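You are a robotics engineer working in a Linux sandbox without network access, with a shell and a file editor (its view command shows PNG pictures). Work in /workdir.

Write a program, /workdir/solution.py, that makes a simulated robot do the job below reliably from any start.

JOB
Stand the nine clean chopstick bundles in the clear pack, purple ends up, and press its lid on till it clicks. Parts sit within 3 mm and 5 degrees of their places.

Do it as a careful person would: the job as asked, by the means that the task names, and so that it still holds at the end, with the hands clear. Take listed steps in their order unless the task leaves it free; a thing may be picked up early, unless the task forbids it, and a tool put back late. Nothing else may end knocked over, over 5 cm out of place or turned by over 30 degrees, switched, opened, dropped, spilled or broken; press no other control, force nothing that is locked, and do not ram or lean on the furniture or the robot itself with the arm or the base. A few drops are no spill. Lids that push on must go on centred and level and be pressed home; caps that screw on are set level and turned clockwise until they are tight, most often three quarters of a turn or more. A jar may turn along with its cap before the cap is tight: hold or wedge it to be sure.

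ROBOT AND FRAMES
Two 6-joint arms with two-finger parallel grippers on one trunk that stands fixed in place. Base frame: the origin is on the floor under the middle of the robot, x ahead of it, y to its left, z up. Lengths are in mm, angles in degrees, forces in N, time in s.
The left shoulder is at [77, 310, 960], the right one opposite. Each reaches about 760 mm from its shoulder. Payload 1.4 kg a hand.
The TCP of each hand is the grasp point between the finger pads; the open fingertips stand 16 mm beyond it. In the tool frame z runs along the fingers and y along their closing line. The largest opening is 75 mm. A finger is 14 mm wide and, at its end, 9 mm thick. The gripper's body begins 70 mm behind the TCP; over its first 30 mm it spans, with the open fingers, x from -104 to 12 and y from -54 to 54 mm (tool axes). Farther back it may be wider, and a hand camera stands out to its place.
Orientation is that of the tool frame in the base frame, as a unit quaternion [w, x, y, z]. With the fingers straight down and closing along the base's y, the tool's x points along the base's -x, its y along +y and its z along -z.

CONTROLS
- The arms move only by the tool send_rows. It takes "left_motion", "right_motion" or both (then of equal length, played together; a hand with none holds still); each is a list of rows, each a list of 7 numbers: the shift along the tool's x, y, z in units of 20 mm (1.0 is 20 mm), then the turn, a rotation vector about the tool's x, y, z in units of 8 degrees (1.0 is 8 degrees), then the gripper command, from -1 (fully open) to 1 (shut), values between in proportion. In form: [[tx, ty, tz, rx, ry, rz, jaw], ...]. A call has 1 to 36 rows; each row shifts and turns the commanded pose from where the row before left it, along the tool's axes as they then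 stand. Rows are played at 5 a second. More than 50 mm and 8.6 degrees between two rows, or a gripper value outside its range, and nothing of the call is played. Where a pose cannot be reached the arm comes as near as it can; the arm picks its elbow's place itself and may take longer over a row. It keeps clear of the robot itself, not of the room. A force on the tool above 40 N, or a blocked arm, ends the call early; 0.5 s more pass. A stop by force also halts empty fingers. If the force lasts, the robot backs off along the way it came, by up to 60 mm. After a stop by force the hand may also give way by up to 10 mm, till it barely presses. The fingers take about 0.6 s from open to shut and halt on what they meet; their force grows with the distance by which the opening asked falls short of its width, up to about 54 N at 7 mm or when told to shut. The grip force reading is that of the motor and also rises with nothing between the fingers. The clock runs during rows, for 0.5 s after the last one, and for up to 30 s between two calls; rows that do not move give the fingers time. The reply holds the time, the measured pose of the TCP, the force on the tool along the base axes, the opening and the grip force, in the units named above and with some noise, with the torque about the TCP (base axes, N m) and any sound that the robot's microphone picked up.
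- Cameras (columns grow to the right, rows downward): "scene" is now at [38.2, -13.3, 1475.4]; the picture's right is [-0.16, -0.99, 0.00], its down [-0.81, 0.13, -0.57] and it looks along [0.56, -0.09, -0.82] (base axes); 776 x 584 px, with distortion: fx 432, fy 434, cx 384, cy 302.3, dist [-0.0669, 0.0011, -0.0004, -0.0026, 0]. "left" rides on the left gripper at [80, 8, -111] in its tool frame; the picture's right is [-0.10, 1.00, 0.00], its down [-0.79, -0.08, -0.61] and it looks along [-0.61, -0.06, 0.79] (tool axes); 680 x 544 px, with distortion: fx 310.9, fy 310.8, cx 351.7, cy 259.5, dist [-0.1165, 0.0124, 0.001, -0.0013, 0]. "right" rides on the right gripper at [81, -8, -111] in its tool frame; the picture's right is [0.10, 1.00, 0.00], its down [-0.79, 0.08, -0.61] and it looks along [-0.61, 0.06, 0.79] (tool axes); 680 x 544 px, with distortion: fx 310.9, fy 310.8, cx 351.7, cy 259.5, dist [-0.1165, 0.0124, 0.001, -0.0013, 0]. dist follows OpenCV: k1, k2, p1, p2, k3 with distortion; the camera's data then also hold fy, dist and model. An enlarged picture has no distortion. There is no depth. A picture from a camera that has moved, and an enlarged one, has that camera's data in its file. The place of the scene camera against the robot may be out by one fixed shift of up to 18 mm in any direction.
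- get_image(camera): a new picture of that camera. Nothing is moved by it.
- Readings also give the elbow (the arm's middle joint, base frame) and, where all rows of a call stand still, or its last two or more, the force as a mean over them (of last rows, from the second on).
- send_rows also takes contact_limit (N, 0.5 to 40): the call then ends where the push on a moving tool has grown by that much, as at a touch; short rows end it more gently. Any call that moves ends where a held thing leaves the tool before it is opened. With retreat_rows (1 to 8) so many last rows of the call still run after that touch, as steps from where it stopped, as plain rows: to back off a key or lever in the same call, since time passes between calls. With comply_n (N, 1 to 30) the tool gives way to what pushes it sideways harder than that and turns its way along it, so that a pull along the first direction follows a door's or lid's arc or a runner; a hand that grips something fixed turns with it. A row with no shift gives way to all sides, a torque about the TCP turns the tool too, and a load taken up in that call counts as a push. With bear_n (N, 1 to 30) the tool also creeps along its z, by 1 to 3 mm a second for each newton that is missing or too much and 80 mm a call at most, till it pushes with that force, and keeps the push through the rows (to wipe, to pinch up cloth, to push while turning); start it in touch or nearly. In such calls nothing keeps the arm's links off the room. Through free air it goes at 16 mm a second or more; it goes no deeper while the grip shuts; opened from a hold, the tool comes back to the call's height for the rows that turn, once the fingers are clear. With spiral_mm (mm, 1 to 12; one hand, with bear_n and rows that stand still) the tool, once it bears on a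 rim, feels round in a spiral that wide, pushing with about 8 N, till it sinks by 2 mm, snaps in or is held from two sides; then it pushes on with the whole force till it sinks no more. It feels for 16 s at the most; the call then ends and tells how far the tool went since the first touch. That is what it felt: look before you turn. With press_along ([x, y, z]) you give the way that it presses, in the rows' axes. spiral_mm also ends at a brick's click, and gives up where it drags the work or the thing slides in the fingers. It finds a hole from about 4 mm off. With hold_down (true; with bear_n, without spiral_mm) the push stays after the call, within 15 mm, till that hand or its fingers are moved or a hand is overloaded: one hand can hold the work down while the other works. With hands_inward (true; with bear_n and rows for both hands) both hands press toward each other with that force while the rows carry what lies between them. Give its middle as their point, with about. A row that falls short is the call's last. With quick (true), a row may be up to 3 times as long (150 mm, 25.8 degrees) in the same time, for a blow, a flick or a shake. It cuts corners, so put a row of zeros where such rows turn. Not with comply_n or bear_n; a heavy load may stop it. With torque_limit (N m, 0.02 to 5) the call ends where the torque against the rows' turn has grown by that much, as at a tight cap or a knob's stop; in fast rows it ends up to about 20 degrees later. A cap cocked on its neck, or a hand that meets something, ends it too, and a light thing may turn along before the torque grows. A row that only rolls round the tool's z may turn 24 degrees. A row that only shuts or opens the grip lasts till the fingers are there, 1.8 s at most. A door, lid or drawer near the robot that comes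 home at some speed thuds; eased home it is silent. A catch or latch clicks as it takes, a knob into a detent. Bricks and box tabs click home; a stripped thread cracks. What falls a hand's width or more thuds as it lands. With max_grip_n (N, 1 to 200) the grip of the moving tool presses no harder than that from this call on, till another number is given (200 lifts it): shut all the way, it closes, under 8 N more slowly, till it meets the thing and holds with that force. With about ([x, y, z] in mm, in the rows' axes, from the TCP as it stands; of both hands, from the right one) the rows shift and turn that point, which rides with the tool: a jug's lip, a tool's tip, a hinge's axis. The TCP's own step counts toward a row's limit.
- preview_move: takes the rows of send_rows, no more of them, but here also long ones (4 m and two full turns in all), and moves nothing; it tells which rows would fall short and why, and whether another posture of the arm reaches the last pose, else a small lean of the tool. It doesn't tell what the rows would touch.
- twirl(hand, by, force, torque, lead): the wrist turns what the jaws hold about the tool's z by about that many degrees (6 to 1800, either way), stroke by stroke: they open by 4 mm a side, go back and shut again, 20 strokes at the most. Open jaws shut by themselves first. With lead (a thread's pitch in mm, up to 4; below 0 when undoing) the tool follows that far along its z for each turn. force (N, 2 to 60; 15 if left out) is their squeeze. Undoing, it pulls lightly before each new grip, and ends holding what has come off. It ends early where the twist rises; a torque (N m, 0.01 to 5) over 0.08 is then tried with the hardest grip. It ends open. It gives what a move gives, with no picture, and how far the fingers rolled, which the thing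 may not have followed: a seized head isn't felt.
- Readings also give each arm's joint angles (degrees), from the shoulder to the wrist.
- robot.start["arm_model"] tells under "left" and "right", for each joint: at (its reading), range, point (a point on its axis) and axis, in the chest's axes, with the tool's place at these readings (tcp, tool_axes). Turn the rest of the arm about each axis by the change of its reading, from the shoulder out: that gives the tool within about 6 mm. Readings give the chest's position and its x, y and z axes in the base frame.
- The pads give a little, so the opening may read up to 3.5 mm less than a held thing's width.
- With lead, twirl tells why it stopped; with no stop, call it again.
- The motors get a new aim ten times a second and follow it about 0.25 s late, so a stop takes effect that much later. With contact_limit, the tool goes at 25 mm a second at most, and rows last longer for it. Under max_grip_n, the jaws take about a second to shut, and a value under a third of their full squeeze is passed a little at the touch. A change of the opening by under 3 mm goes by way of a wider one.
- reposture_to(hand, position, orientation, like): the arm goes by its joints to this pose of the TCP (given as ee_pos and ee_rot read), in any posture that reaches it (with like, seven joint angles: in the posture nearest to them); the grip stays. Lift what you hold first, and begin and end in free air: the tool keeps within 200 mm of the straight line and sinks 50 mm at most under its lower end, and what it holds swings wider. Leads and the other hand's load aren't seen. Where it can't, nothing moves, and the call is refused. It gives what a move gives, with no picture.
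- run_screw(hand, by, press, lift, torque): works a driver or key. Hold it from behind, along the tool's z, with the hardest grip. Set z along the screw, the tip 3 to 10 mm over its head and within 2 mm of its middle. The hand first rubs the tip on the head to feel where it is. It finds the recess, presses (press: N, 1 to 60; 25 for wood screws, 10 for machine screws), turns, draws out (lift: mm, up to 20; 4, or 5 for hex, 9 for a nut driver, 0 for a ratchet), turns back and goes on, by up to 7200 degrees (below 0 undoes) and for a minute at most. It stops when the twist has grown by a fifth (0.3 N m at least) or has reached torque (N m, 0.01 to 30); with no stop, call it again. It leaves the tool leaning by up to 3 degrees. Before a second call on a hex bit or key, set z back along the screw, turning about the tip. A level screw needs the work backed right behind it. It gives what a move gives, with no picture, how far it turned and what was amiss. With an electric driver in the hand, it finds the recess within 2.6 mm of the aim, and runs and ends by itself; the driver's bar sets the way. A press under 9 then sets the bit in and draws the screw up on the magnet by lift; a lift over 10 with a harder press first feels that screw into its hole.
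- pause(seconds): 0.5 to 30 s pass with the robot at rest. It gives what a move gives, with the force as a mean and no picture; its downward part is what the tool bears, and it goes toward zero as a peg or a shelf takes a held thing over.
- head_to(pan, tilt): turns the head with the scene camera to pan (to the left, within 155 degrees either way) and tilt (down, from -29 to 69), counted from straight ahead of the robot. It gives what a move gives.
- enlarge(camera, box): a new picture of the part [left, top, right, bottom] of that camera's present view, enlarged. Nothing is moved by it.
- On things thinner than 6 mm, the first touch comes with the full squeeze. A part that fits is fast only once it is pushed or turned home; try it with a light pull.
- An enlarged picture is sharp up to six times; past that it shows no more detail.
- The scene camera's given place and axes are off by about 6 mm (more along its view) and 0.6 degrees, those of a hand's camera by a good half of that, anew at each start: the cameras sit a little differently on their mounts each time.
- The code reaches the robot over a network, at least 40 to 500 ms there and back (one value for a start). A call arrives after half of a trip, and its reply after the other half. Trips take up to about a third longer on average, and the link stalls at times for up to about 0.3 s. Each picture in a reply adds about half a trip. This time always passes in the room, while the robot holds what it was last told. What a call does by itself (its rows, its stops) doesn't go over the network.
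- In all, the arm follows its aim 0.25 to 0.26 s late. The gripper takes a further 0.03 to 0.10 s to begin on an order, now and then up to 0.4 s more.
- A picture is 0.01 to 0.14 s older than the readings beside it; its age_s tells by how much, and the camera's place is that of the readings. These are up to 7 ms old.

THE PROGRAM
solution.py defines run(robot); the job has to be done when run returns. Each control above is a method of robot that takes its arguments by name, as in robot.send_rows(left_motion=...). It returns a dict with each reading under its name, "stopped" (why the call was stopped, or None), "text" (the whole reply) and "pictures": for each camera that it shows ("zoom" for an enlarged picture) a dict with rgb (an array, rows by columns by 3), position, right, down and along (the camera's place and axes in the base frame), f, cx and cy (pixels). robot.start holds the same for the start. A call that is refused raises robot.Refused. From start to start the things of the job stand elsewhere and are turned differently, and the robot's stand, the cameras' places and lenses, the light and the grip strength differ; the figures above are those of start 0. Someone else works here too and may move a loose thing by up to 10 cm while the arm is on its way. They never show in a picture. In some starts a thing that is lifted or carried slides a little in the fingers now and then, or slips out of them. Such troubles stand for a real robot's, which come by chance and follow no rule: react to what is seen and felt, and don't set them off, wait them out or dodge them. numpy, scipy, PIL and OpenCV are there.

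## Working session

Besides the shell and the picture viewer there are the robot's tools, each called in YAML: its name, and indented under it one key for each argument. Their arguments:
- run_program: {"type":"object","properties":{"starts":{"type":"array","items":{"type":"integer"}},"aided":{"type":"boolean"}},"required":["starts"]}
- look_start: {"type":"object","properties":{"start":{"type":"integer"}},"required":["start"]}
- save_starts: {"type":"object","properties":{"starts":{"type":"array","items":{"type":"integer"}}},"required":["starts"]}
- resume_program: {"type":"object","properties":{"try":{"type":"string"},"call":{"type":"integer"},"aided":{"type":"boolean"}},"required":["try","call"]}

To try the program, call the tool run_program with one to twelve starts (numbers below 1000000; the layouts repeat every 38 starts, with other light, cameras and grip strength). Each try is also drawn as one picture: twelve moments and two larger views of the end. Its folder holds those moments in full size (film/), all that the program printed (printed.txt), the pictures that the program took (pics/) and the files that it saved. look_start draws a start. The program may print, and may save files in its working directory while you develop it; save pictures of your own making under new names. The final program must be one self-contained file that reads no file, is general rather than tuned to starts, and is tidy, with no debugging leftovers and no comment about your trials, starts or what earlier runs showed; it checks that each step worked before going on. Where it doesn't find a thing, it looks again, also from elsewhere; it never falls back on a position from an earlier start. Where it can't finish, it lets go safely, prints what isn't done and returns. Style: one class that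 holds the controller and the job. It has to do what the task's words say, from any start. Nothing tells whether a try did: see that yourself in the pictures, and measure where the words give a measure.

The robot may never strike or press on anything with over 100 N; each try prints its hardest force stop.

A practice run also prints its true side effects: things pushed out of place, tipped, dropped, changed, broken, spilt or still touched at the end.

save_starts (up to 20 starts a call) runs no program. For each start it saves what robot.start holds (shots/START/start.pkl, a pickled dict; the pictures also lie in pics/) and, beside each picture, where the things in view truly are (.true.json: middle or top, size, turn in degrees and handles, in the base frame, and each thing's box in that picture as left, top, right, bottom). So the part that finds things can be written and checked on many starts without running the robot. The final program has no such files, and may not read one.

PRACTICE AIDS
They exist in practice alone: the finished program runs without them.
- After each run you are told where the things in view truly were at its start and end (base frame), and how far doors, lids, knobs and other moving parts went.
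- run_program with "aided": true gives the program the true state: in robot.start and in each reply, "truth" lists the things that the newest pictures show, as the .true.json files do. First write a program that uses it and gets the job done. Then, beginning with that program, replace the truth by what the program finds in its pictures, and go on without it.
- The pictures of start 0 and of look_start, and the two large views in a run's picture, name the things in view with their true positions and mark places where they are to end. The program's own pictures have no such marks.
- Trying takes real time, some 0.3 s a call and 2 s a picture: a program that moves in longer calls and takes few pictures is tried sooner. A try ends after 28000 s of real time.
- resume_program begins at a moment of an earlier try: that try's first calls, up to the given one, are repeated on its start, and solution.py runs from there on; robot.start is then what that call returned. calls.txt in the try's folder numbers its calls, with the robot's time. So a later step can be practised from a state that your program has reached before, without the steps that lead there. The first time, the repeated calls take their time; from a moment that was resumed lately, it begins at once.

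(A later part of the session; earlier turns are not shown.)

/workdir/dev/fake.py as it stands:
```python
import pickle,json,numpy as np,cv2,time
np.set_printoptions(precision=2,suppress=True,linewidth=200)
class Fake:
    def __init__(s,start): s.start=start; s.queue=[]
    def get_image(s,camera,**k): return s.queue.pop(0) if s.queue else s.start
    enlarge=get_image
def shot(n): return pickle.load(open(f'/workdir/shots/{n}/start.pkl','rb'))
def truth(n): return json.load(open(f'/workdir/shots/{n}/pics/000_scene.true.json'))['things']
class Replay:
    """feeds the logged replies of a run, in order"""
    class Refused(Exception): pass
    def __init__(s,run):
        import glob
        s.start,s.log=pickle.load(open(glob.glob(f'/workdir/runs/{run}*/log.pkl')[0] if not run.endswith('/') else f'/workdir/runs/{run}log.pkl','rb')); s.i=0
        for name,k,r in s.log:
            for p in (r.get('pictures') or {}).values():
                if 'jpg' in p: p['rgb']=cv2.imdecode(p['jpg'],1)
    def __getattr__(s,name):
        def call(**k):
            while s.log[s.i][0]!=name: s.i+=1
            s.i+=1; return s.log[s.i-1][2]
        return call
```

```bash
cd /workdir; cat src/f_pick.py src/g_fill.py
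```

```text
    # ------------------------------------------------------------------ picking up and handing over

    def check_place(self, name, share):
        """Forgets a thing whose edges do not show where they should, unless searches keep finding it there."""
        if share < 0.35 and self.setbacks < 3:
            raise RuntimeError('the %s is not where it was' % self.things.pop(name)['kind'])

    def seize(self, side, width, away):
        """Shuts the fingers on something this wide, or else opens them again and backs off."""
        before = self.jaw[side]
        self.grip(side, 0)
        if abs(self.opening[side] - width) > 4.5 or self.opening[side] < EMPTY:
            self.grip(side, 37.5 * (1 - before))
            self.shift(side, away)
            raise RuntimeError('the %s hand missed' % side)

    def attach(self, name, side):
        """Records that a hand has shut on a thing; the pads have centred and squared it."""
        T = inv(self.hand(side)) @ self.where(name)
        axis = np.abs(T[1, :2]).argmax()
        T = pose(axes=Rotation.align_vectors([Y], [T[:3, axis] * np.sign(T[1, axis])])[0].as_matrix()) @ T
        T[1, 3] = 0
        if name != 'lid' and self.things[name].pop('stray', False) and (self.opening[side] > 24.4) != axis:
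            T = T @ pose(axes=turn(Z * 90))
        self.things[name].update(hand=side, pose=T, ready=False, askew=False)
        self.restart(name, [2, 0.5, 2, 0.4, 2, 0.4])

    def rise(self, name):
        """How far a thing has to be lifted to come clear of the table, the pack and what stands in it."""
        points = carry(inv(self.where('pack')), cloud(thing_solids(self.things[name]['kind'], self.where(name))))
        over = points[(np.abs(points[:, :2]) < 48).all(1), 2]
        return max(50, (PACK_FLOOR + 2 * HALF_LENGTH if name == 'lid' else PACK_RIM) + 25 - over.min(initial=999))

    def bundle_grips(self, name):
        """The ways to take a resting bundle, easiest first: hand, its pose in the bundle's frame, way out, opening."""
        T, rise, choices = self.where(name), Z * self.rise(name), []
        leans, twists = np.reshape(np.meshgrid((0, 7, -7, 14, -14, 22, -22), (0, 25, -25, 45, -45)), (2, -1))
        askew = pose(axes=turn(np.outer(twists, X)) @ turn(np.outer(leans, Z)))
        for roll, way, along, tilt in itertools.product(
                (0, 90, 180, 270), (1, -1), range(-100, 101, 20), (0, 10, 20, 28, 36, 44)):
            face, grip = pose(Z * along, turn(Z * roll)), pose(X * 8, np.c_[way * Z, way * Y, -X] @ turn(Y * -tilt))
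            out, grips = (T @ face)[:3, 0], face @ askew @ grip
            for side in SIGN if out[2] > -0.4 and (T @ face @ grip)[2, 3] > TABLE + 55 * (1 - out[2]) else ():
                margins = np.min([joints(side, pose(shift) @ T @ grips)[1] for shift in (out * 0, out * 60, rise)], 0)
                if margins.max() > 4:
                    costs = 8 * self.passes(side, face @ grip) + abs(along) / 10 + tilt / 5 + abs(leans) + abs(twists)
                    costs += 200 / np.maximum(margins, 1) + 4 * self.setbacks * self.random.random(len(grips))
                    choices += [(costs[i], side, grips[i], out, 37.5 + 0.6 * abs(twists[i]))
                                for i in np.flatnonzero(margins > 4)]
        return [choice[1:] for choice in sorted(choices, key=lambda choice: choice[0])]

    def choose_bundle(self):
        """The next bundle, and the easiest way to take it that has room; nothing should lie on it."""
        middle = carry(self.where('pack'), Y * 25 * SIGN[self.filler])
        names = sorted(self.named('bundle'), key=lambda name: abs(self.where(name)[1, 3] - middle[1]))
        loose, grips = self.named('bundle', 'spoilt'), lru_cache(None)(self.bundle_grips)
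        fingers = lru_cache(None)(lambda opening: cloud(hand_solids(pose(), opening)))
        room = lru_cache(None)(lambda side, opening: self.room(side, [OTHER[side], *loose], opening))
        for (wanted, between, widest), name in itertools.product(
                ((14, 3, 38), (7, 2, 38), (7, 2, 75), (2, 0, 75), (2, -4, 75)), names):
            T, others = self.where(name), [box(pose(), (0, 1), (0, 1), (0, 1))]
            others += [solid for other in loose if other != name for solid in thing_solids('bundle', self.where(other))]
            if clearance(carry(pose(Z * 20) @ T, grid(0, 0, (-115, 115))), others).min() < between:
                continue
            for side, grip, out, opening in grips(name):
                tools = pose(np.outer((0, 30, 60), out)) @ T @ grip
                if opening <= widest and all(clearance(carry(tool, fingers(opening)), others).min() > between
                                             and room(side, opening)(tool) > wanted for tool in tools):
                    return name, side, grip, out, opening
        raise RuntimeError('no hand reaches a bundle' if names else 'no clean bundle is found')

    def pick(self):
        name, side, grip, out, opening = self.choose_bundle()
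        self.grip(side, opening)
        self.travel(side, pose(out * 60) @ self.where(name) @ grip)
        self.doubt(name, [2, 2, 0, 0, 0, 1])
        shares = self.measure([self.picture(side)], self.resting(), (8, 5, 3, 2))[name]
        self.check_place(name, min(shares.get('sides', 1), shares.get('ends', 1), max(shares.values(), default=1)))
        goal, rise = self.where(name) @ grip, self.rise(name)
        self.straight(side, pose(out * 30) @ goal, 10)
        self.settle(side, pose(out * 26) @ goal)
        self.straight(side, goal, 8)
        self.settle(side, goal, 3, 1)
        self.seize(side, 25, out * 60)
        self.attach(name, side)
        self.shift(side, Z * (rise + 15), 20)

    def next_grips(self, tool, passes):
        """The other hand's grips that lead, in so many passes, to a grip on the purple end for standing the bundle."""
        if passes == 1:
            grips = [pose(Z * 104, np.c_[-Z, np.cross(way, -Z), way] @ turn(Y * self.tilt)) for way in (Y, -Y)]
        else:
            grips = [pose(Z * along, np.c_[end, np.cross(way, end), way])
                     for along in (0, -30, 25, -60, -90) for end in (Z, -Z) for way in (X, -X, Y, -Y)]
        for grip in grips:
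            if (abs(grip[2, 3] - tool[2, 3]) > 55
                    and clearance(cloud(hand_solids(grip, 60)), hand_solids(tool, 26)).min() > 14
                    and (passes == 1 or next(self.next_grips(grip, passes - 1), None) is not None)):
                yield grip

    def passes(self, side, tool):
        """How often a bundle in this grip has to change hands."""
        return 2 if side == self.filler else 1 if list(self.next_grips(tool, 1)) else 3

    def meeting(self, name, grips):
        """A pose low over the table, and one of the grips, at which one hand can take a thing from the other."""
        giver, pack = self.things[name]['hand'], self.where('pack')
        taker, here = OTHER[giver], self.where(name)
        others = self.solids(without=[name, *SIGN]) + [box(pose(), (0, 999), (-999, 999), (0, TABLE + 30))]
        beside = pack @ pose([0, 92 * SIGN[self.filler], 400], pointing(-82 * SIGN[self.filler], self.tilt))
        postures = {giver: joints(giver, self.hand(giver))[0], taker: joints(taker, beside)[0]}

        def worth(T, grip):
            tools = {giver: T @ inv(self.held(name)), taker: T @ grip}
            margins = [joints(side, tool @ pose(Z * back))[1] for side, tool in tools.items() for back in (0, -55)]
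            left, right = (bones(side, tools[side]) for side in SIGN)
            margins += [(left[:, 8, 1] - right[:, 8, 1] - 170) / 3,
                        (norm(left[:, :9, None] - right[:, None, :9], axis=3).min((1, 2)) - 120) / 3,
                        (clearance(np.hstack([left, right]), others).min(1) - 60) / 2,
                        (clearance(carry(T, np.linspace(Z * -120, Z * 120, 7)), others).min(1) - 35) / 2]
            way = norm(T[:, :3, 3] - here[:3, 3], axis=1) + norm(T[:, :3, 3] - beside[:3, 3] + Z * 105, axis=1)
            for side in {giver, self.filler}:
                way += norm(joints(side, tools[side])[0] - postures[side], axis=1) * 2
            return np.minimum(np.min(margins, 0), 15) - self.peril(T[:, :3, 3]) - way / 100

        results = []
        for grip in grips:
            places = pack[:3, 3] + self.random.uniform([-40, -240, 120], [120, 240, 450], (2000, 3))
            poses = pose(places, Rotation.random(2000, random_state=self.random).as_matrix())
            for spread in np.linspace(1.5, 0.2, 12):
                best = poses[worth(poses, grip).argsort()[-8:]]
                changes = nudge(self.random.normal(size=(160, 6)) * [18, 18, 18, 7, 7, 7] * spread)
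                poses = np.vstack([best, np.repeat(best, 20, 0) @ changes])
            results.append((worth(best, grip)[-1], best[-1], grip))
        return max(results, key=lambda result: result[0])[1:]

    def find_in_hand(self, name, views):
        """Measures how a held thing sits in the fingers, and searches farther if it seems to have slid."""
        state, cover, results = self.state, self.cover, []
        for spread in (3, 14):
            self.state, self.cover = state.copy(), cover.copy()
            self.doubt(name, [spread, 0, spread, 0, 0.8 * spread, 0])
            shares = self.measure(views, [name], (6, 4, 3, 2), rough=True)[name]
            results.append((np.mean(list(shares.values()) or 1) - spread / 60, self.state, self.cover, shares))
            if results[-1][0] > 0.5:
                break
        value, self.state, self.cover, shares = max(results, key=lambda result: result[0])
        return shares

    def check_grip(self, name, share):
        """Has a held thing put down if its edges do not show where they should."""
        if share < 0.3:
            self.things[name]['askew'] = True
            raise RuntimeError('the %s is not seen in the hand' % self.things[name]['kind'])

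    def hand_over(self, name):
        """Passes a bundle to the other hand."""
        giver = self.things[name]['hand']
        taker = OTHER[giver]
        tool = inv(self.held(name))
        grips = list(itertools.islice(self.next_grips(tool, self.passes(giver, tool)), 8))
        if not grips:
            raise RuntimeError('the other hand finds no grip')
        T, grip = self.meeting(name, grips)
        self.travel(giver, T @ tool)
        zoom = self.picture('scene', carry(self.where(name), grid((-40, 40), (-40, 40), (40, 160))[::7]))
        self.jaw[taker] = -0.6
        self.travel(taker, self.where(name) @ grip @ pose(Z * -55))
        self.check_grip(name, max(self.find_in_hand(name, [self.picture(taker), zoom]).values(), default=1))
        goal = self.where(name) @ grip
        if clearance(cloud(hand_solids(goal, 60)), hand_solids(self.hand(giver), 26)).min() < 4:
            raise RuntimeError('the bundle has slid in the fingers')
        self.straight(taker, goal, 12)
        self.settle(taker, goal, 3)
        self.seize(taker, 25, goal[:3, 2] * -55)
        self.grip(giver, 55)
        self.attach(name, taker)
        self.things[name]['ready'] = grip[2, 3] > 100
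        self.straight(giver, self.hand(giver) @ pose(Z * -55))
        self.park(giver)

    def set_down(self, name, worth=lambda T: 0, fit=lambda T: True):
        """Puts a held thing down at the best place that is free and within reach; if need be on other bundles."""
        side, here = self.things[name]['hand'], self.where(name)
        places = [carry(self.where('pack'), [x, y, 0]) for x in range(-20, 220, 32) for y in range(-270, 271, 30)]
        if name == 'lid':
            poses = [pose(place, turn(Z * heading)) for place in places for heading in range(0, 360, 15)]
        else:
            poses = [pose(Z * up) @ lying(place, heading) @ pose(axes=turn(Z * roll)) for place in places
                     for heading in range(0, 360, 30) for roll in (0, 90, 180, 270) for up in (0, 38)]
        poses, grip, room = np.array(poses), inv(self.held(name)), self.room(side, [OTHER[side]])
        margins = np.min([joints(side, pose(Z * up) @ poses @ grip)[1] for up in (0, 50)], 0)
        values = np.minimum(margins, 20) - norm(poses[:, :2, 3] - here[:2, 3], axis=1) / 25
        values -= poses[:, 2, 3] + np.maximum(poses[:, 0, 3] - 540, 0) / 8
        choices = [(value + worth(T), T) for value, T in zip(values[margins > 5], poses[margins > 5])]
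        for value, T in sorted(choices, key=lambda choice: -choice[0]):
            if all(room(pose(Z * up) @ T @ grip) > 10 + up / 4 for up in (2, 50)) and fit(T):
                bends = self.route(side, pose(Z * 45) @ T @ grip, 60)
                if bends is not None:
                    break
        else:
            raise RuntimeError('there is no room to put the %s down' % self.things[name]['kind'])
        self.travel(side, pose(Z * 45) @ T @ grip, bends)
        self.straight(side, pose(Z * 12) @ T @ grip, 8)
        self.straight(side, pose(Z * -3) @ T @ grip, 4)
        self.grip(side, self.opening[side] + 18)
        self.note_stray(name, self.things[name]['kind'], T)
        self.shift(side, Z * 70)
    # ------------------------------------------------------------------ filling the pack

    def choose_filler(self):
        """Chooses the hand that best reaches over the pack from its side, and how far its fingers dip."""
        def margin(choice):
            side, tilt = choice
            places = itertools.product((-PITCH, PITCH), (-PITCH * SIGN[side], 95 * SIGN[side]), (265, 390))
            return min(joints(side, self.where('pack') @ pose(place, pointing(-90 * SIGN[side], tilt)))[1]
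                       for place in places) + tilt

        self.filler, self.tilt = max(itertools.product(SIGN, (2, 5, 8)), key=margin)

    def upright(self, name, place, swing=0):
        """The tool's pose when its bundle stands with its foot at a place in the pack's frame."""
        side = SIGN[self.filler]
        facing = turn(Z * (180 * (self.held(name)[2, 1] * side > 0) + swing * side))
        return self.where('pack') @ pose(place + Z * HALF_LENGTH, facing) @ inv(self.held(name))

    def foot(self, name):
        """Where a bundle's white end is, in the pack's frame."""
        return carry(inv(self.where('pack')) @ self.where(name), Z * -HALF_LENGTH)

    def steer(self, name, place, sink):
        """Moves a held bundle's foot toward a place over the pack, and down."""
        self.shift(self.filler, self.where('pack')[:3, :3] @ [*0.8 * (place - self.foot(name)[:2]), -sink], 3)

    def next_cell(self):
        """The rows are filled from the back, each from the side away from the filling hand."""
        row, column = divmod(len(self.named('standing')), 3)
        return PITCH * np.array([1 - row, (column - 1) * SIGN[self.filler]])

    def expect_in_cell(self):
        name = 'cell %d' % len(self.named('standing'))
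        self.note(name, 'bundle', self.where('pack') @ pose([*self.next_cell(), PACK_FLOOR + HALF_LENGTH]))
        return name

    def count_cell(self):
        """Counts the next cell as filled if it shows a purple end at the height of a standing bundle."""
        name = self.expect_in_cell()
        T = self.where(name)
        view = self.picture('scene', carry(T, [[-30, -30, 20], [30, 30, 140]]))
        faces = [project(view, self.eye(view), carry(T, grid(-12, (-8, 8), span))) for span in ((88, 110), (56, 70))]
        band, body = (np.nanmean(sample(view['purple'], pixels)) for pixels in faces)
        if band > 0.2 and band > 2 * body:
            self.things[name]['kind'] = 'standing'
        else:
            del self.things[name]
        return name in self.things

    def stand(self, name):
        """Stands the bundle that the filling hand holds in the next cell."""
        side, cell = self.filler, self.next_cell()
        free = np.array([-1, SIGN[side]])
        beside = np.array([cell[0] - 6, 92 * SIGN[side], PACK_RIM + 26])
        self.travel(side, self.upright(name, beside, 8))
        for offset in [(0, 0), (0, 0), (0, 3), (3, 0), (0, -3), (-3, 0), (3, 4), (-3, -4), (-3, 4), (3, -4)]:
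            zoom = self.picture('scene', carry(self.where(name), [Z * -150, Z * 140]))
            shares = self.find_in_hand(name, [self.picture(side), zoom])
            self.check_grip(name, max(shares.get('body', 0), shares.get('cuff', 0)))
            place = cell + free * offset
            self.straight(side, self.upright(name, [*cell + 5 * free, PACK_RIM + 26]), 12)
            for _ in range(12):
                height = self.foot(name)[2]
                if height < DIVIDER_TOP + 8:
                    break
                self.steer(name, place - 2.5 * np.sign(cell) * (height > PACK_RIM - 2), 5)
            self.steer(name, place, 26)
            if self.foot(name)[2] < DIVIDER_TOP - 7:
                self.straight(side, self.upright(name, [*cell, 62]), 8)
                if self.foot(name)[2] < 85:
                    break
            self.shift(side, Z * (PACK_RIM + 55 - self.foot(name)[2]))
            self.straight(side, self.upright(name, beside, 8), 12)
        else:
            raise RuntimeError('the bundle does not go into its cell')
        self.steer(name, cell, self.foot(name)[2] - 46)
        self.grip(side, 45)
        del self.things[name]
        self.straight(side, pose(Z * 40) @ self.hand(side) @ pose(Z * -30))
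        self.expect_in_cell()
        self.park(side)
        if not self.count_cell():
            raise RuntimeError('the bundle does not stand in its cell')
        self.setbacks = 0

    def fill(self):
        """Takes the next step with the next bundle."""
        held = self.held_by(*SIGN)
        if not held:
            self.pick()
        elif self.held_by(self.filler) and self.things[held[0]]['ready']:
            self.stand(held[0])
        else:
            self.hand_over(held[0])
```

```bash
cd /workdir; cat src/h_lid.py src/i_work.py; cat dev/dbg.py dev/exp_h.py dev/exp_m.py dev/sv.py
```

```text
    # ------------------------------------------------------------------ closing the pack

    def over_pack(self, height, aside=0):
        """The lid's pose at a height over the pack, its tab across the rows and its x away from the filling hand."""
        side = SIGN[self.filler]
        return self.where('pack') @ pose([0.6 * aside, aside * side, height], turn(Z * (aside / 5 - 90) * side))

    def closing_dips(self):
        """How far the fingers that hold the tab may dip, if they are to put the lid on."""
        return [dip for dip in (2, 8, 15, 25, 35) if all(
            joints(self.filler, self.over_pack(*place) @ tab_grip(0, dip))[1] > 6
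            for place in ((LID_SEAT - 15, 0), (280, 0), (280, 125)))]

    def lid_grips(self):
        """The ways to take the lid, best first, as (hand, its pose in the lid's frame, way out, opening, closes)."""
        T, rise, dips, choices = self.where('lid'), Z * self.rise('lid'), self.closing_dips(), []
        for side, heading, dip, twist in itertools.product(
                SIGN, (0, 90, 180, 270), (2, 8, 15, 25, 35, 50, 65, 80), (0, 10, -10, 20, -20, 30, -30)):
            by_ends, grip = heading % 180 > 0, tab_grip(heading + twist, dip)
            closing = (T @ grip)[:3, 1]
            out = unit(np.cross(np.cross(closing, Z + 0.3 * T[:3, 2]), closing))
            margin = joints(side, pose([out * 0, out * 50, rise]) @ T @ grip)[1].min()
            if margin > 4 and not (by_ends and abs(twist) > 10):
                closes = side == self.filler and not by_ends and dip in dips
                cost = 60 * (not closes) + 20 * by_ends + abs(twist) + 150 / margin + abs(dip - 12) / 5
                cost += 4 * self.setbacks * self.random.random()
                choices.append((cost, side, grip, out, 75 if by_ends else 36 + abs(twist), closes))
        return [choice[1:] for choice in sorted(choices, key=lambda choice: choice[0])]

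    def lid_grip(self):
        """The best of those ways that has room."""
        T, choices = self.where('lid'), self.lid_grips()
        rooms = {(side, opening): self.room(side, ['lid', OTHER[side]], opening)
                 for side, opening in {(choice[0], choice[3]) for choice in choices}}
        for wanted, (side, grip, out, opening, closes) in itertools.product((18, 8, 3), choices):
            if all(rooms[side, opening](pose(out * back) @ T @ grip) > wanted for back in (0, 50)):
                return side, grip, out, opening, closes
        raise RuntimeError('no hand reaches the lid')

    def look_at_lid(self):
        """Measures the resting lid from the side with a hand's camera."""
        target = carry(self.where('lid'), Z * 85)
        for side in (self.filler, OTHER[self.filler]):
            if self.visit(side, target, (-60, -50, -70, -35), (30, 40, 50), (330, 380, 280)):
                self.doubt('lid', [3, 3, 0, 0, 0, 2])
                shares = self.measure([self.picture(side)], ['lid'], rough=True)['lid']
                return self.check_place('lid', np.mean(list(shares.values()) or 1))

    def pick_lid(self):
        self.look_at_lid()
        side, grip, out, opening, closes = self.lid_grip()
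        self.park(OTHER[side])
        self.grip(side, opening)
        self.travel(side, pose(out * 50) @ self.where('lid') @ grip)
        self.doubt('lid', [1.5, 1.5, 0, 0, 0, 1])
        self.check_place('lid', max(self.measure([self.picture(side)], ['lid'])['lid'].values(), default=1))
        goal, rise = self.where('lid') @ grip, self.rise('lid')
        for back, step in ((32, 6), (12, 4), (0, 3)):
            self.straight(side, pose(out * back) @ goal, step)
        self.settle(side, goal, 3, 1)
        self.seize(side, 2 * TAB[0] if opening == 75 else 2 * TAB[1], out * 50)
        self.attach('lid', side)
        self.things['lid']['ready'] = closes
        self.shift(side, Z * (rise + 15))

    def move_lid(self):
        """Stands the lid where the filling hand can take it for closing."""
        dips, side = self.closing_dips(), self.filler
        room = self.room(side, ['lid', *SIGN], 60)
        twists = np.tile([0, 15, -15, 28, -28], 2 * len(dips[:2]))
        grips = np.array([tab_grip(heading + twist, dip) for heading in (0, 180) for dip in dips[:2]
                          for twist in twists[:5]])

        def worth(T):
            return 2 * np.max(np.minimum(20, joints(side, T @ grips)[1] - 6) - abs(twists) / 5)

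        def fit(T):
            return any(room(tool) > 18 for tool in (T @ grips)[joints(side, T @ grips)[1] > 6])

        self.set_down('lid', worth, fit)
        self.park(OTHER[side])

    def lid_over_pack(self):
        """Where the middle of the lid's rim is, in the pack's frame."""
        return (inv(self.where('pack')) @ self.where('lid'))[:3, 3]

    def lid_view(self):
        corners = list(itertools.product((-62, 62), (-62, 62), (-12, 175)))
        return self.picture('scene', carry(self.where('lid'), corners))

    def lid_tool(self, height, aside=0):
        """The filling hand's pose when its lid is at a place over the pack."""
        flip = turn(Z * 180 * (self.held('lid')[2, 0] < 0))
        return self.over_pack(height, aside) @ pose(axes=flip) @ inv(self.held('lid'))

    def sink_lid(self, height, offset):
        """Lowers the lid's rim, upright and over a place, to a height or onto what stops it. Gives where it got."""
        side, lowest = self.filler, np.inf
        while True:
            rim = self.lid_over_pack()[2]
            if rim < lowest - 3:
                lowest, idle, free = rim, 0, self.command[side]
            if rim < height:
                return rim
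            if idle >= 20:
                self.glide(side, free, 10)
                return rim
            sink = 20 if PACK_RIM + 45 < rim < 240 and not idle else 5
            lid, aimed = self.where('lid'), pose([*offset, 0]) @ self.lid_tool(rim) @ self.held('lid')
            goal = pose(Z * -sink) @ lid @ nudge(gap(lid, aimed) * ([0.8] * 3 + [0.4] * 3))
            self.straight(side, goal @ inv(self.held('lid')), 3)
            idle += sink

    def learn_rim(self, height):
        """Corrects the state by the height at which the held lid's rim is felt to be."""
        self.doubt(self.filler + ' play', [2.5] * 3 + [0] * 3)
        T, slopes = self.linearise(lambda: self.where('lid'), ['lid', self.filler, self.filler + ' play'])
        row = np.r_[Z, np.cross(T[:3, 3], Z)] @ slopes
        gain = self.cover @ row / (row @ self.cover @ row + 0.5)
        self.state += gain * height
        self.cover -= np.outer(gain, row @ self.cover)

    def put_lid_on(self):
        """Slides the held lid over the bundles and onto the pack's neck, and lets go of it."""
        side = self.filler
        for offset in [(0, 0), (0, 0), (0, 0), (-2, 0), (2, 0), (0, -2), (0, 2), (-3, -3), (3, 3), (3, -3), (-3, 3)]:
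            rim = self.lid_over_pack()
            if norm(rim[:2]) > 25 or rim[2] > 220:
                self.travel(side, self.lid_tool(285, 125))
                shares = self.find_in_hand('lid', [self.picture(side), self.lid_view()])
                self.check_grip('lid', shares.get('near rim', 0) - 0.15)
                self.straight(side, self.lid_tool(285), 12)
            if self.sink_lid(PACK_RIM + 18, offset) > PACK_RIM + 18:
                self.shift(side, Z * (305 - self.lid_over_pack()[2]), 6)
                continue
            self.doubt('lid', [1.5, 0.5, 1.5, 0.5, 1.5, 0.5])
            self.measure([self.lid_view()], ['lid'])
            rim = self.sink_lid(LID_SEAT + 2, offset)
            if rim < PACK_RIM - 10:
                break
            self.learn_rim(PACK_RIM - rim)
            self.shift(side, Z * 40, 6)
        else:
            raise RuntimeError('the lid does not go onto the pack')
        self.grip(side, 34)
        self.note('lid', 'lid', self.over_pack(LID_SEAT + 2), (0.7, 0.7, 3, 1, 1, 1))
        self.straight(side, pose(Z * 50) @ self.hand(side) @ pose(Z * -20))
        self.park(side)

    def press_lid(self):
        """Presses the lid home with the fingertips on both sides of its tab, step by step harder till it clicks."""
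        top, choices = self.over_pack(LID_SEAT + LID_HEIGHT), []
        for side, heading, dip in itertools.product(SIGN, range(-180, 180, 20), range(50, 91, 5)):
            T = top @ pose(axes=pointing(heading, dip)) @ pose(Z * -16)
            margin, twist = joints(side, pose([Z * -40, Z * 50]) @ T)[1].min(), abs((heading + 90) % 180 - 90)
            if margin > 3 and twist <= 20:
                choices.append((min(margin, 12) + dip / 2 - twist / 2 + 3 * self.setbacks * self.random.random(), side, T))
        if not choices:
            raise RuntimeError('no hand reaches over the lid')
        value, side, T = max(choices, key=lambda choice: choice[0])
        self.grip(side, 34)
        self.travel(side, pose(Z * 50) @ T)
        self.settle(side, pose(Z * 45) @ T, 2)
        self.straight(side, pose(Z * 8) @ T, 6)
        self.settle(side, pose(Z * 6) @ T, 2, 2)
        way, idle = [self.command[side]], np.array(self.reply[side + '_wrist_force'])
        for _ in range(30):
            push = self.reply[side + '_wrist_force'] - idle
            if self.reply['stopped'] or push[2] > (22 if self.clicked else 32):
                break
            error = (T - self.hand(side))[:2, 3]
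            self.shift(side, [*0.5 * error + 0.3 * push[:2] * (push[2] > 5), -5], 3, may_stop=True)
            way.append(self.command[side])
        self.glide(side, way[0], 8)
        self.shift(side, Z * 55)
        self.park(side)
        shares = self.measure([self.lid_view()], ['lid'])['lid']
        self.closed = self.clicked and shares.get('near rim', 0) > 0.5 and self.lid_over_pack()[2] < LID_SEAT + 5
        if not self.closed:
            raise RuntimeError('the lid is not home')

    def close(self):
        """Takes the next step with the lid."""
        if 'lid' not in self.things:
            raise RuntimeError('the lid is not found')
        rim = self.lid_over_pack()
        if self.things['lid']['hand']:
            self.put_lid_on() if self.things['lid']['ready'] else self.move_lid()
        elif norm(rim[:2]) < 12 and rim[2] < PACK_RIM - 8:
            self.press_lid()
        else:
            self.clicked = False
            self.pick_lid()

    # ------------------------------------------------------------------ the whole job

    def prepare(self):
        """Clears the scene camera's view, finds the things and learns how far off the arms read."""
        for side in SIGN:
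            self.play(side, sweep(side, [joints(side, T)[0] for T in (self.command[side], self.parking(side))]))
        self.find_pack()
        self.find_bundles()
        self.choose_filler()
        self.survey()

    def clear_hands(self, keep_load):
        """Takes the hands away from what they were at, and puts down what they hold unless they are to keep it."""
        self.searching = False
        for side in sorted(SIGN, key=lambda side: len(self.held_by(side))):
            for name in self.held_by(side):
                if self.room(side)(self.hand(side)) < 15:
                    self.shift(side, Z * self.rise(name), may_stop=True)
                if not keep_load or self.things[name]['askew']:
                    self.set_down(name)
            if not self.held_by(side):
                self.grip(side, max(self.opening[side], 38))
                if self.room(side)(self.hand(side)) < 25:
                    self.straight(side, pose(Z * 30) @ self.hand(side) @ pose(Z * -35), 15, may_stop=True)
                self.park(side)

    def recover(self):
        """After a setback: clears the hands and, if they are empty, looks afresh."""
        self.clear_hands(keep_load=self.setbacks % 3)
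        if not self.held_by(*SIGN):
            if len(self.named('standing')) < 9:
                self.count_cell()
            self.survey()

    def attempt(self, step):
        """Takes a step, and tells whether it went without a setback."""
        try:
            step()
        except (RuntimeError, ValueError, LookupError, self.robot.Refused) as trouble:
            print('Setback: %s.' % trouble)
            self.setbacks += 1
            return False
        return True

    def work(self):
        """Does the job step by step, and recovers from setbacks as long as it makes headway."""
        smooth = True
        while not self.closed and self.setbacks < PATIENCE:
            if 'pack' not in self.things:
                smooth = self.attempt(self.prepare)
            elif not smooth:
                smooth = self.attempt(self.recover)
            else:
                smooth = self.attempt(self.fill if len(self.named('standing')) < 9 else self.close)
        if self.closed:
            print('Done: nine bundles stand in the pack and the lid has clicked home.')
        else:
            any(self.attempt(partial(self.clear_hands, keep_load=False)) for _ in range(3))
            print('Not done: %d of nine bundles stand in the pack, and the lid is not home.'
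                  % len(self.named('standing')))


def run(robot):
    Packer(robot).work()


import pickle, time
np.set_printoptions(precision=1, suppress=True, linewidth=200)
class Tap:
    """records every call"""
    def __init__(s, robot): s.robot=robot; s.start=robot.start; s.Refused=robot.Refused; s.n=0; s.log=[]; s.truth=robot.start.get('truth')
    def __getattr__(s, name):
        def call(**k):
            r=getattr(s.robot,name)(**k); s.n+=1; s.log.append((name,k,r))
            if r.get('truth'): s.truth=r['truth']
            return r
        return call
    def save(s):
        for name,k,r in s.log:
            for p in (r.get('pictures') or {}).values(): p['jpg']=cv2.imencode('.jpg',np.asarray(p.pop('rgb')),[1,96])[1]
        pickle.dump((s.start,s.log),open('log.pkl','wb'))
class Dbg(Packer):
    debug=[]; notes=[]; shots=0
    def say(self,*a): self.notes.append(' '.join([str(self.robot.n)]+[str(x) for x in a]))
    def flush(self): pickle.dump(self.snaps,open('snaps.pkl','wb')); open('notes.txt','w').write('\n'.join(self.notes)+'\n')
    def picture(self,camera,around=None):
        v=super().picture(camera,around); v['rgb']=np.asarray(list(self.robot.log[-1][2]['pictures'].values())[0]['rgb']); v['n']=self.robot.n; return v
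    def measure(self,views,names,*a,**k):
        before={n:self.where(n) for n in names}
        r=super().measure(views,names,*a,**k)
        f=lambda d:' '.join('%s%d'%(k[:2],min(9,v*10)) for k,v in sorted(d.items()))
        if len(names)==1: self.say('measure',[v['camera'] for v in views],names[0],f(r[names[0]]),'moved',gap(before[names[0]],self.where(names[0])))
        else: self.say('measure',[v['camera'] for v in views],'|'.join(n[-2:].strip()+':'+''.join('%d'%min(9,v*10) for k,v in sorted(r[n].items())) for n in names))
        for v in views: cv2.imwrite('o_%03d.jpg'%v['n'],self.overlay(v,names))
        return r
    def snap(self,tag):
        import copy
        self.snaps.append((tag,self.robot.n,copy.deepcopy({k:v for k,v in self.__dict__.items() if k not in('robot','whole','reply','snaps','recover')}),self.robot.truth))
    snaps=[]
    def look_around(self):
        v=super().look_around(); self.snap(('looked',[x['n'] for x in v],[x['eye'] for x in v])); return v
    def survey(self):
        super().survey(); self.snap(('surveyed',)); p=self.where('pack')[:3,3]
        for n in self.resting()+self.named('spoilt'):
            if self.things[n].get('stray') or self.things[n]['kind']=='spoilt': self.say('   ',n,self.things[n]['kind'],self.where(n)[:3,3]-p,'z',(self.where(n)[:3,2]*100).round())
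        self.say('surveyed',len(self.named('bundle')),'+',len(self.named('standing')))
    def overlay(self,view,names,file=None,k=2):
        im=cv2.resize(view['rgb'][...,::-1].copy(),None,fx=k,fy=k,interpolation=cv2.INTER_CUBIC)
        for s in self.sightings([view],names):
            for p in project(view,s['eye'],s['points']):
                cv2.circle(im,tuple(np.int32((p*k+(k-1)/2)*16).tolist()),36,(0,0,255) if s['is_line'] else (0,170,0),-1,cv2.LINE_AA,4)
        if file: cv2.imwrite(file,im)
        return im

import builtins, traceback, sys
def instrument(P):
    def show(*a):
        builtins.print('[%d]'%P.robot.n,*a); P.say('>>>',*a)
        e=sys.exc_info()[1]
        if e is not None and not isinstance(e,RuntimeError): builtins.print(traceback.format_exc())
    globals()['print']=show
def run(robot):
    t=Tap(robot); P=Dbg(t); instrument(P)
    try: P.work()
    finally: P.flush(); t.save()

import builtins, traceback, sys, copy
PATIENCE=8
def instrument(P):
    def show(*a):
        builtins.print('[%d]'%P.robot.n,*a); P.say('>>>',*a)
        e=sys.exc_info()[1]
        if e is not None and not isinstance(e,RuntimeError): builtins.print(traceback.format_exc())
    globals()['print']=show
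class Dropper(Dbg):
    left=None
    def pick(s):
        k=len(s.named('standing')); s.left=s.plan.pop(k,None); super().pick()
    def choose_bundle(s):
        try: return super().choose_bundle()
        except RuntimeError as e:
            if s.setbacks>=2 and 'lid' in s.plan:
                print('SKIP',e)
                while len(s.named('standing'))<9: s.things[s.expect_in_cell()]['kind']='standing'
                s.setbacks=0; s.recover=lambda:s.__dict__.pop('recover')
            raise
    def pick_lid(s):
        s.left=s.plan.pop('lid',None); super().pick_lid()
    def play(s,side,path,**k):
        for name in s.held_by(side):
            if s.left is None or s.jaw[side]<0.9: continue
            c=np.array([(T@s.held(name))[:3,3] for T in [s.command[side]]+list(path)]); d=np.cumsum(norm(np.diff(c,axis=0),axis=1))
            if d[-1]>s.left:
                i=int(np.searchsorted(d,s.left)); rows=[]
                for j,T in enumerate(path[:i+2]):
                    rows.append([*map(float,gap(s.command[side],T)/([20]*3+[8]*3)),1. if j<i else -0.3]); s.command[side]=T
                for f in range(0,len(rows),36): s.take(s.robot.send_rows(**{side+'_motion':rows[f:f+36]}))
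                s.jaw[side]=-0.3; s.left=None; print('DROP',name,c[i]-s.where('pack')[:3,3],(path[i]@s.held(name))[:3,2]); del s.things[name]
                s.command[side]=s.read[side]; raise RuntimeError('dropped')
            s.left-=d[-1]
        super().play(side,path,**k)
def run(robot):
    t=Tap(robot); P=Dropper(t); instrument(P); rng=np.random.default_rng(int(abs(robot.start['left_ee_pos'][0])*10))
    P.plan={int(k):rng.uniform(60,900) for k in rng.choice(9,4,replace=False)}; P.plan['lid']=rng.uniform(60,700)
    try: P.work()
    finally: P.flush(); t.save()
"""offline replay of surveys from snaps.pkl"""
from fake import *
from sol import *
import sys,copy
class Off(Packer):
    def __init__(s): pass
def load(run):
    st,log=pickle.load(open(f'/workdir/runs/{run}/log.pkl','rb')); snaps=pickle.load(open(f'/workdir/runs/{run}/snaps.pkl','rb'))
    return st,log,snaps
def mkview(log,n,eye=None):
    name,k,r=log[n-1]; key,shot=list(r['pictures'].items())[0]; rgb=cv2.imdecode(shot['jpg'],1)
    v=dict(layers(rgb),camera=k['camera'],pose=camera_pose(shot),focal=[shot['f'],shot.get('fy',shot['f'])],centre=[shot['cx'],shot['cy']],dist=shot.get('dist',np.zeros(4)),rgb=rgb,n=n,truth=r.get('truth'))
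    if eye is not None: v['eye']=eye
    return v
def restore(snap,log):
    tag,n,d,tr=snap; P=Off(); P.__dict__.update(copy.deepcopy(d))
    views=[mkview(log,i,e) for i,e in zip(tag[1],tag[2])] if tag[0]=='looked' else None
    if views: P.whole=views[0]
    return P,views
def draw(view,P,solids,col=(0,200,0),k=2,im=None):
    if im is None: im=cv2.resize(view['rgb'][...,::-1].copy(),None,fx=k,fy=k,interpolation=cv2.INTER_CUBIC)
    for T,h in solids:
        C=np.array(list(itertools.product((-1,1),repeat=3)))
        px=project(view,view['eye'],carry(T,C*h))*k
        for i,j in itertools.combinations(range(8),2):
            if np.abs(C[i]-C[j]).sum()==2: cv2.line(im,tuple(np.int32(px[i]).tolist()),tuple(np.int32(px[j]).tolist()),col,1,cv2.LINE_AA)
    return im
def crop(view,im,point,k=2,r=250):
    c=project(view,view['eye'],point)*k; x,y=np.int32(np.clip(c,r,[im.shape[1]-r,im.shape[0]-r])); return im[y-r:y+r,x-r:x+r]
```

```bash
cd /workdir; ls runs | tail -20; cat dev/calls.py dev/rm.py dev/mont.py dev/kinsim.py; for s in 33; do cat runs/028_start$s/printed.txt; done
```

```text
023_start84
023_start88
023_start89
023_start99
024_start77
025_start77
026_start39
026_start4
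027_start0
027_start21
027_start33
027_start7
028_start1
028_start16
028_start2
028_start21
028_start23
028_start26
028_start33
028_start7
from fake import *
from sol import *
import sys
st,log=pickle.load(open(f'../runs/{sys.argv[1]}/log.pkl','rb'))
a,b=int(sys.argv[2]),int(sys.argv[3]) if len(sys.argv)>3 else None
for i,(n,k,r) in list(enumerate(log,1))[a:b]:
    if n in('get_image','enlarge'): print(i,n,k); continue
    sides=[s for s in SIGN if s+'_motion' in k] or list(SIGN); o=[]
    for s in sides:
        T=pose(r[s+'_ee_pos'],Rotation.from_quat(np.roll(r[s+'_ee_rot'],-1)).as_matrix())
        o+=[s[0],len(k.get(s+'_motion',[])),np.round(T[:3,3],1).tolist(),'q',joints(s,T)[0].round().astype(int).tolist(),'w',r[s+'_gripper_width'],'F',r[s+'_wrist_force']]
    x={a:b for a,b in k.items() if 'motion' not in a}
    ex=[l for l in r['text'].split('\n') if not l.startswith(('left_','right_','chest','head','time','left joints','right joints'))]
    print(i,'%.0fs'%r['time'],*o,x or '',*ex)
from sv import *
def readpose(r,s): return pose(r[s+'_ee_pos'],Rotation.from_quat(np.roll(r[s+'_ee_rot'],-1)).as_matrix())
run,n=sys.argv[1],int(sys.argv[2]); st,log,snaps=load(run)
P,_=restore([s for s in snaps if s[1]<=n and s[0][0]=='surveyed'][-1],log)
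for k in P.named('standing'): del P.things[k]
tr=[e[2]['truth'] for e in log[:n] if e[2].get('truth') and e[1].get('camera')=='scene'][-1]
cnt=sum(t['name']=='chopstick bundle' and abs(t['centre'][2]-872)<3 for t in tr)
while len(P.named('standing'))<cnt: P.things[P.expect_in_cell()]['kind']='standing'
prev=[e[2] for e in log[:n-1] if 'left_ee_pos' in e[2]][-1]; P.take(prev)
name,k,r=log[n-1]; side=[s for s in SIGN if s+'_motion' in k][0]; T=readpose(prev,side)
static=[s for nm in P.named('pack','standing','lid') for s in thing_solids(P.things[nm]['kind'],P.where(nm))]
other=hand_solids(P.hand(OTHER[side]),25)+arm_solids(OTHER[side],P.read[OTHER[side]]); pts=cloud(hand_solids(pose(),60))
print('pack',P.where('pack')[:3,3],cnt)
for i,row in enumerate(k[side+'_motion']):
    T=T@nudge(np.array(row[:6])*([20]*3+[8]*3)); H=P.hand(side,T)
    if i%2 or i>len(k[side+'_motion'])-3: print(i+1,H[:3,3].round(),joints(side,T)[0].round(),'hand-static %d arm-static %d hand-other %d arm-other %d'%(clearance(carry(H,pts),static).min(),clearance(bones(side,H)[:9],static).min()-50,clearance(carry(H,pts),other).min(),clearance(bones(side,H)[:9],other).min()-50))
import sys,cv2,numpy as np
def mont(files,out,cols=2,w=776):
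    ims=[]
    for f in files:
        im=cv2.imread(f) if isinstance(f,str) else f
        h=int(w*0.76); s=min(w/im.shape[1],h/im.shape[0])
        im=cv2.resize(im,None,fx=s,fy=s,interpolation=cv2.INTER_AREA if s<1 else cv2.INTER_CUBIC)
        c=np.zeros((h,w,3),np.uint8); c[:im.shape[0],:im.shape[1]]=im[:h,:w]
        if isinstance(f,str): cv2.putText(c,'/'.join(f.split('/')[-3::2])[-30:],(4,16),0,0.5,(0,255,255),1)
        ims.append(c)
    while len(ims)%cols: ims.append(np.zeros_like(ims[0]))
    cv2.imwrite(out,np.vstack([np.hstack(ims[i:i+cols]) for i in range(0,len(ims),cols)]))
if __name__=='__main__':
    mont(sys.argv[3:],'/workdir/pics/m.png',int(sys.argv[1]),int(sys.argv[2]))
from fake import *
from sol import *
def layout(n):
    T=truth(n); B=[t for t in T if t['name']=='chopstick bundle']; L=[t for t in T if t['name']=='clear lid'][0]
    py=round((B[4]['centre'][1]-340)/50)*50
    px={0:435,2:435,3:485,4:435,6:385,7:485,9:485,10:435,11:435,13:485,15:435,16:335,17:485,18:435,21:485,22:435,24:435,26:485,29:485,30:435,32:485,33:485}.get(n) or [t for t in T if t['name']=='clear pack'][0]['centre'][0]
    return (px,py),[(b['centre'][:2],b['yaw']+90+180*near) for b,near in zip(B,[1,1,0,1,0,0,1,0,1])],(L['centre'][:2],L['yaw'])
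class Kin:
    class Refused(Exception): pass
    def __init__(s,n):
        s.start=shot(n); s.T={k:pose(s.start[k+'_ee_pos'],Rotation.from_quat(np.roll(s.start[k+'_ee_rot'],-1)).as_matrix()) for k in SIGN}; s.w={k:75 for k in SIGN}; s.rows=0; s.calls=0; s.low=99; s.thing=25
    def reply(s):
        r={'stopped':None,'text':''}
        for k in SIGN: r[k+'_ee_pos']=s.T[k][:3,3]; r[k+'_ee_rot']=np.roll(Rotation.from_matrix(s.T[k][:3,:3]).as_quat(),1); r[k+'_gripper_width']=s.w[k]; r[k+'_wrist_force']=[0,0,0]
        return r
    def head_to(s,**k): return s.reply()
    def send_rows(s,**a):
        s.calls+=1
        for k in SIGN:
            for row in a.get(k+'_motion',[]):
                v=np.array(row[:6])*([20]*3+[8]*3); assert norm(v[:3])<50 and norm(v[3:])<8.6,v
                s.T[k]=s.T[k]@nudge(v); s.w[k]=(1-row[6])*37.5 or s.thing; s.rows+=1; s.low=min(s.low,joints(k,s.T[k])[1])
        return s.reply()
class KP(Packer):
    debug=[]
    def picture(s,*a,**k): s.looks+=1; return {}
    looks=0
    def measure(s,views,names,*a,**k): return {n:dict({'near rim':1.},sides=1.,ends=1.,band=1.,tab=1.,cuff=1.,body=1.,foot=1.) for n in names}
    def count_cell(s): s.things[s.expect_in_cell()]['kind']='standing'; return True
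    def eye(s,v): return None
    def lid_view(s): return {}
    way=0; risk=0; trace=[]
    def play(s,side,path,**k):
        if True:
            for name in s.held_by(side):
                c=np.array([(T@s.held(name))[:3,3] for T in [s.command[side]]+list(path)]); d=norm(np.diff(c,axis=0),axis=1)
                s.way+=d.sum(); s.risk+=d@s.peril(c[1:]); s.trace.append(c-s.where('pack')[:3,3])
        super().play(side,path,**k)
    def hand(s,side,read=None): return s.read[side] if read is None else read
    def load(s,n):
        p,B,L=layout(n); s.note('pack','pack',pose([*p,TABLE]))
        for i,(c,h) in enumerate(B): s.note('bundle %d'%i,'bundle',lying(c,h))
        s.note('spoilt','spoilt',lying(np.add(p,[48,-174]),0)); s.note('lid','lid',pose([*L[0],TABLE],turn(Z*L[1])))
        for side in SIGN: s.play(side, sweep(side, [joints(side, T)[0] for T in (s.command[side], s.parking(side))]))
def one(n):
        R=Kin(n); P=KP(R); P.load(n); P.choose_filler(); s=SIGN[P.filler]; t=time.time(); P.debug.clear(); P.trace.clear(); hands=''
        try:
            hands+='looks %d'%len(P.look_around())
            while len(P.named('standing'))<9:
                k=len(P.named('standing')); was=any(map(P.held_by,SIGN)); P.fill(); h=[x for sd in SIGN for x in P.held_by(sd)]
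                if h: hands+='+' if was else ' '+P.things[h[0]]['hand'][0]+'%d'%inv(P.held(h[0]))[2,3]
        except RuntimeError as e: print('TROUBLE',e)
        print(n,layout(n)[0],P.filler,P.tilt,hands,'low',round(R.low),'rows',R.rows,R.calls,'%.0fs'%(time.time()-t),'way %.1f risk %.1f'%(P.way/1e3,P.risk/1e3),[d[1] for d in P.debug if isinstance(d,tuple) and d[0]=='meet'],flush=True)
        pickle.dump((P.trace,P.debug),open(f'/tmp/trace{n}.pkl','wb'))
if __name__=='__main__':
    import sys
    from multiprocessing import Pool
    Pool(2).map(one,list(map(int,sys.argv[1:])),1)
[51] Setback: the left arm finds no free way.
[89] DROP bundle 4 [ 28.    5.2 294.4] [0.9 0.4 0.2]
[89] Setback: dropped.
[289] DROP bundle 5 [ 90.2 -94.2 365.6] [-0.2  0.4  0.9]
[289] Setback: dropped.
[377] DROP bundle 8 [111.3 -60.3 431.1] [ 0.6 -0.2  0.7]
[377] Setback: dropped.
[432] Setback: the bundle slipped out of the fingers.
[566] DROP bundle 0 [ 156.  -133.9   78. ] [ 1.   0.2 -0. ]
[566] Setback: dropped.
[636] Setback: the bundle is not where it was.
[665] Setback: the bundle is not where it was.
[703] Setback: a move was stopped in row 12 (right hand): the arm was blocked (hand on something outside); the commanded pose is now the measured one.
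[712] Setback: the right arm fell short.
[736] Setback: the right arm fell short.
[759] Setback: the right arm fell short.
[776] Setback: the right arm fell short.
[779] Setback: the right arm fell short.
[781] Not done: 9 of nine bundles stand in the pack, and the lid is not home.
```

```bash
cd /workdir/dev; export OMP_NUM_THREADS=1 OPENBLAS_NUM_THREADS=1; grep -n -E "^(4[0-9]|5[0-9]|6[0-9]) " ../runs/028_start33/notes.txt | cut -c1-200; python3 calls.py 028_start33 44 54 | cut -c1-260; echo; sed -n '/^566/,$p' ../runs/028_start33/notes.txt | cut -c1-170 | grep -v "measure \['\(left\|right\)'\] ck" | head -70
```

```text
16:43 measure ['right', 'scene'] bundle 3 ba1 moved [ 0.4  0.  -0.1 -0.   0.4 -0. ]
17:43 measure ['right', 'scene'] bundle 3 ba9 moved [-5.3 -0.2 -5.9  0.1 -1.9  0. ]
18:51 >>> Setback: the left arm finds no free way.
19:56 measure ['left', 'scene'] bundle 3 ba6 bo5 cu5 to0 moved [-4.4  7.8 -9.6 -3.5 -0.5  0.1]
20:56 measure ['left', 'scene'] bundle 3 ba6 bo6 cu5 to0 moved [ -3.6   8.2 -10.5  -3.5  -0.6  -0. ]
21:64 measure ['left', 'scene'] bundle 3 ba6 bo9 cu5 fo9 moved [-0.9  0.5 -3.   2.3  0.4 -0. ]
45 136s r 1 [624.0, -13.0, 959.1] q [12, 66, 54, -14, 62, 73] w 60.2 F [0.1, 0.1, -0.4] 
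46 137s r 3 [623.1, -12.0, 961.2] q [12, 66, 53, -13, 63, 73] w 24.1 F [-1.2, -0.1, 0.7] 
47 139s l 3 [541.6, 12.7, 962.3] q [-32, 31, 80, 20, 8, -16] w 55.0 F [0.5, 0.7, 0.1] 
48 140s l 3 [507.9, 27.8, 1004.8] q [-33, 21, 86, 23, 9, -17] w 55.0 F [1.3, -0.3, 0.4] 
49 145s l 21 [251.6, 471.2, 1026.1] q [42, -9, 102, 70, -2, 6] w 55.0 F [0.1, 0.0, -0.6] 
50 148s r 12 [580.5, -34.8, 997.0] q [10, 57, 64, -1, 73, 103] w 24.0 F [2.0, 0.2, -0.9] 
51 enlarge {'camera': 'scene', 'box': [284, 121, 413, 218]}
52 150s l 3 [251.7, 471.4, 1026.3] q [42, -9, 102, 70, -2, 6] w 55.0 F [0.1, -0.3, 0.0] 
53 153s r 12 [526.7, -87.2, 1013.3] q [5, 44, 74, 37, 74, 94] w 24.0 F [0.8, 1.0, -0.1] 
54 enlarge {'camera': 'scene', 'box': [292, 46, 467, 177]}

566 >>> DROP bundle 0 [ 156.  -133.9   78. ] [ 1.   0.2 -0. ]
566 >>> Setback: dropped.
591 measure ['scene', 'left', 'left', 'left', 'left', 'right', 'right', 'right', 'right'] bundle 0 ba5 cu8 si4 moved [-0.1 -0.7 -1.9  0.5  0.  -0. ]
591     lid lid [175.2  14.9  -0.4] z [  0.  -0. 100.]
591     bundle 1 bundle [99.4  3.7 14.6] z [34. 94. -1.]
591     bundle 0 bundle [ 169.  -116.6   11.7] z [97. 26.  0.]
591     bundle 9 spoilt [  49.9 -170.1   12.3] z [-100.   -0.   -0.]
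591 surveyed 2 + 7
606 measure ['left', 'scene'] bundle 0 ba8 cu7 moved [-1.7  0.1  0.5 -0.1  0.4 -0. ]
615 measure ['left', 'scene'] bundle 0 ba7 bo7 cu6 fo0 to6 moved [ 0.   1.3  2.1  0.4 -0.1 -0. ]
636 >>> Setback: the bundle is not where it was.
662 measure ['scene', 'left', 'left', 'left', 'left', 'right', 'right', 'right', 'right'] bundle 0 ba9 cu9 si6 moved [-6.4  3.4  1.4 -2.5  1.2 -0.2]
662     lid lid [175.3  14.9  -0.5] z [  0.  -0. 100.]
662     bundle 0 bundle [97.4  4.7 18.1] z [35. 94. -3.]
662     bundle 9 spoilt [  50.  -170.1   12.2] z [-100.   -0.   -0.]
662 surveyed 1 + 8
665 >>> Setback: the bundle is not where it was.
691 measure ['scene', 'left', 'left', 'left', 'left', 'right', 'right', 'right', 'right'] bundle 0 ba9 cu8 si8 moved [ 0.1  4.2  1.2 -3.2  0.1 -0. ]
691     lid lid [175.4  14.9  -0.5] z [  0.  -0. 100.]
691     bundle 0 bundle [100.6   3.1  11.9] z [34. 94.  0.]
691     bundle 9 spoilt [  50.  -170.1   12.2] z [-100.   -0.   -0.]
691 surveyed 1 + 8
703 >>> Setback: a move was stopped in row 12 (right hand): the arm was blocked (hand on something outside); the commanded pose is now the measured one.
712 >>> Setback: the right arm fell short.
736 >>> Setback: the right arm fell short.
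759 >>> Setback: the right arm fell short.
776 >>> Setback: the right arm fell short.
779 >>> Setback: the right arm fell short.
781 >>> Not done: 9 of nine bundles stand in the pack, and the lid is not home.
```

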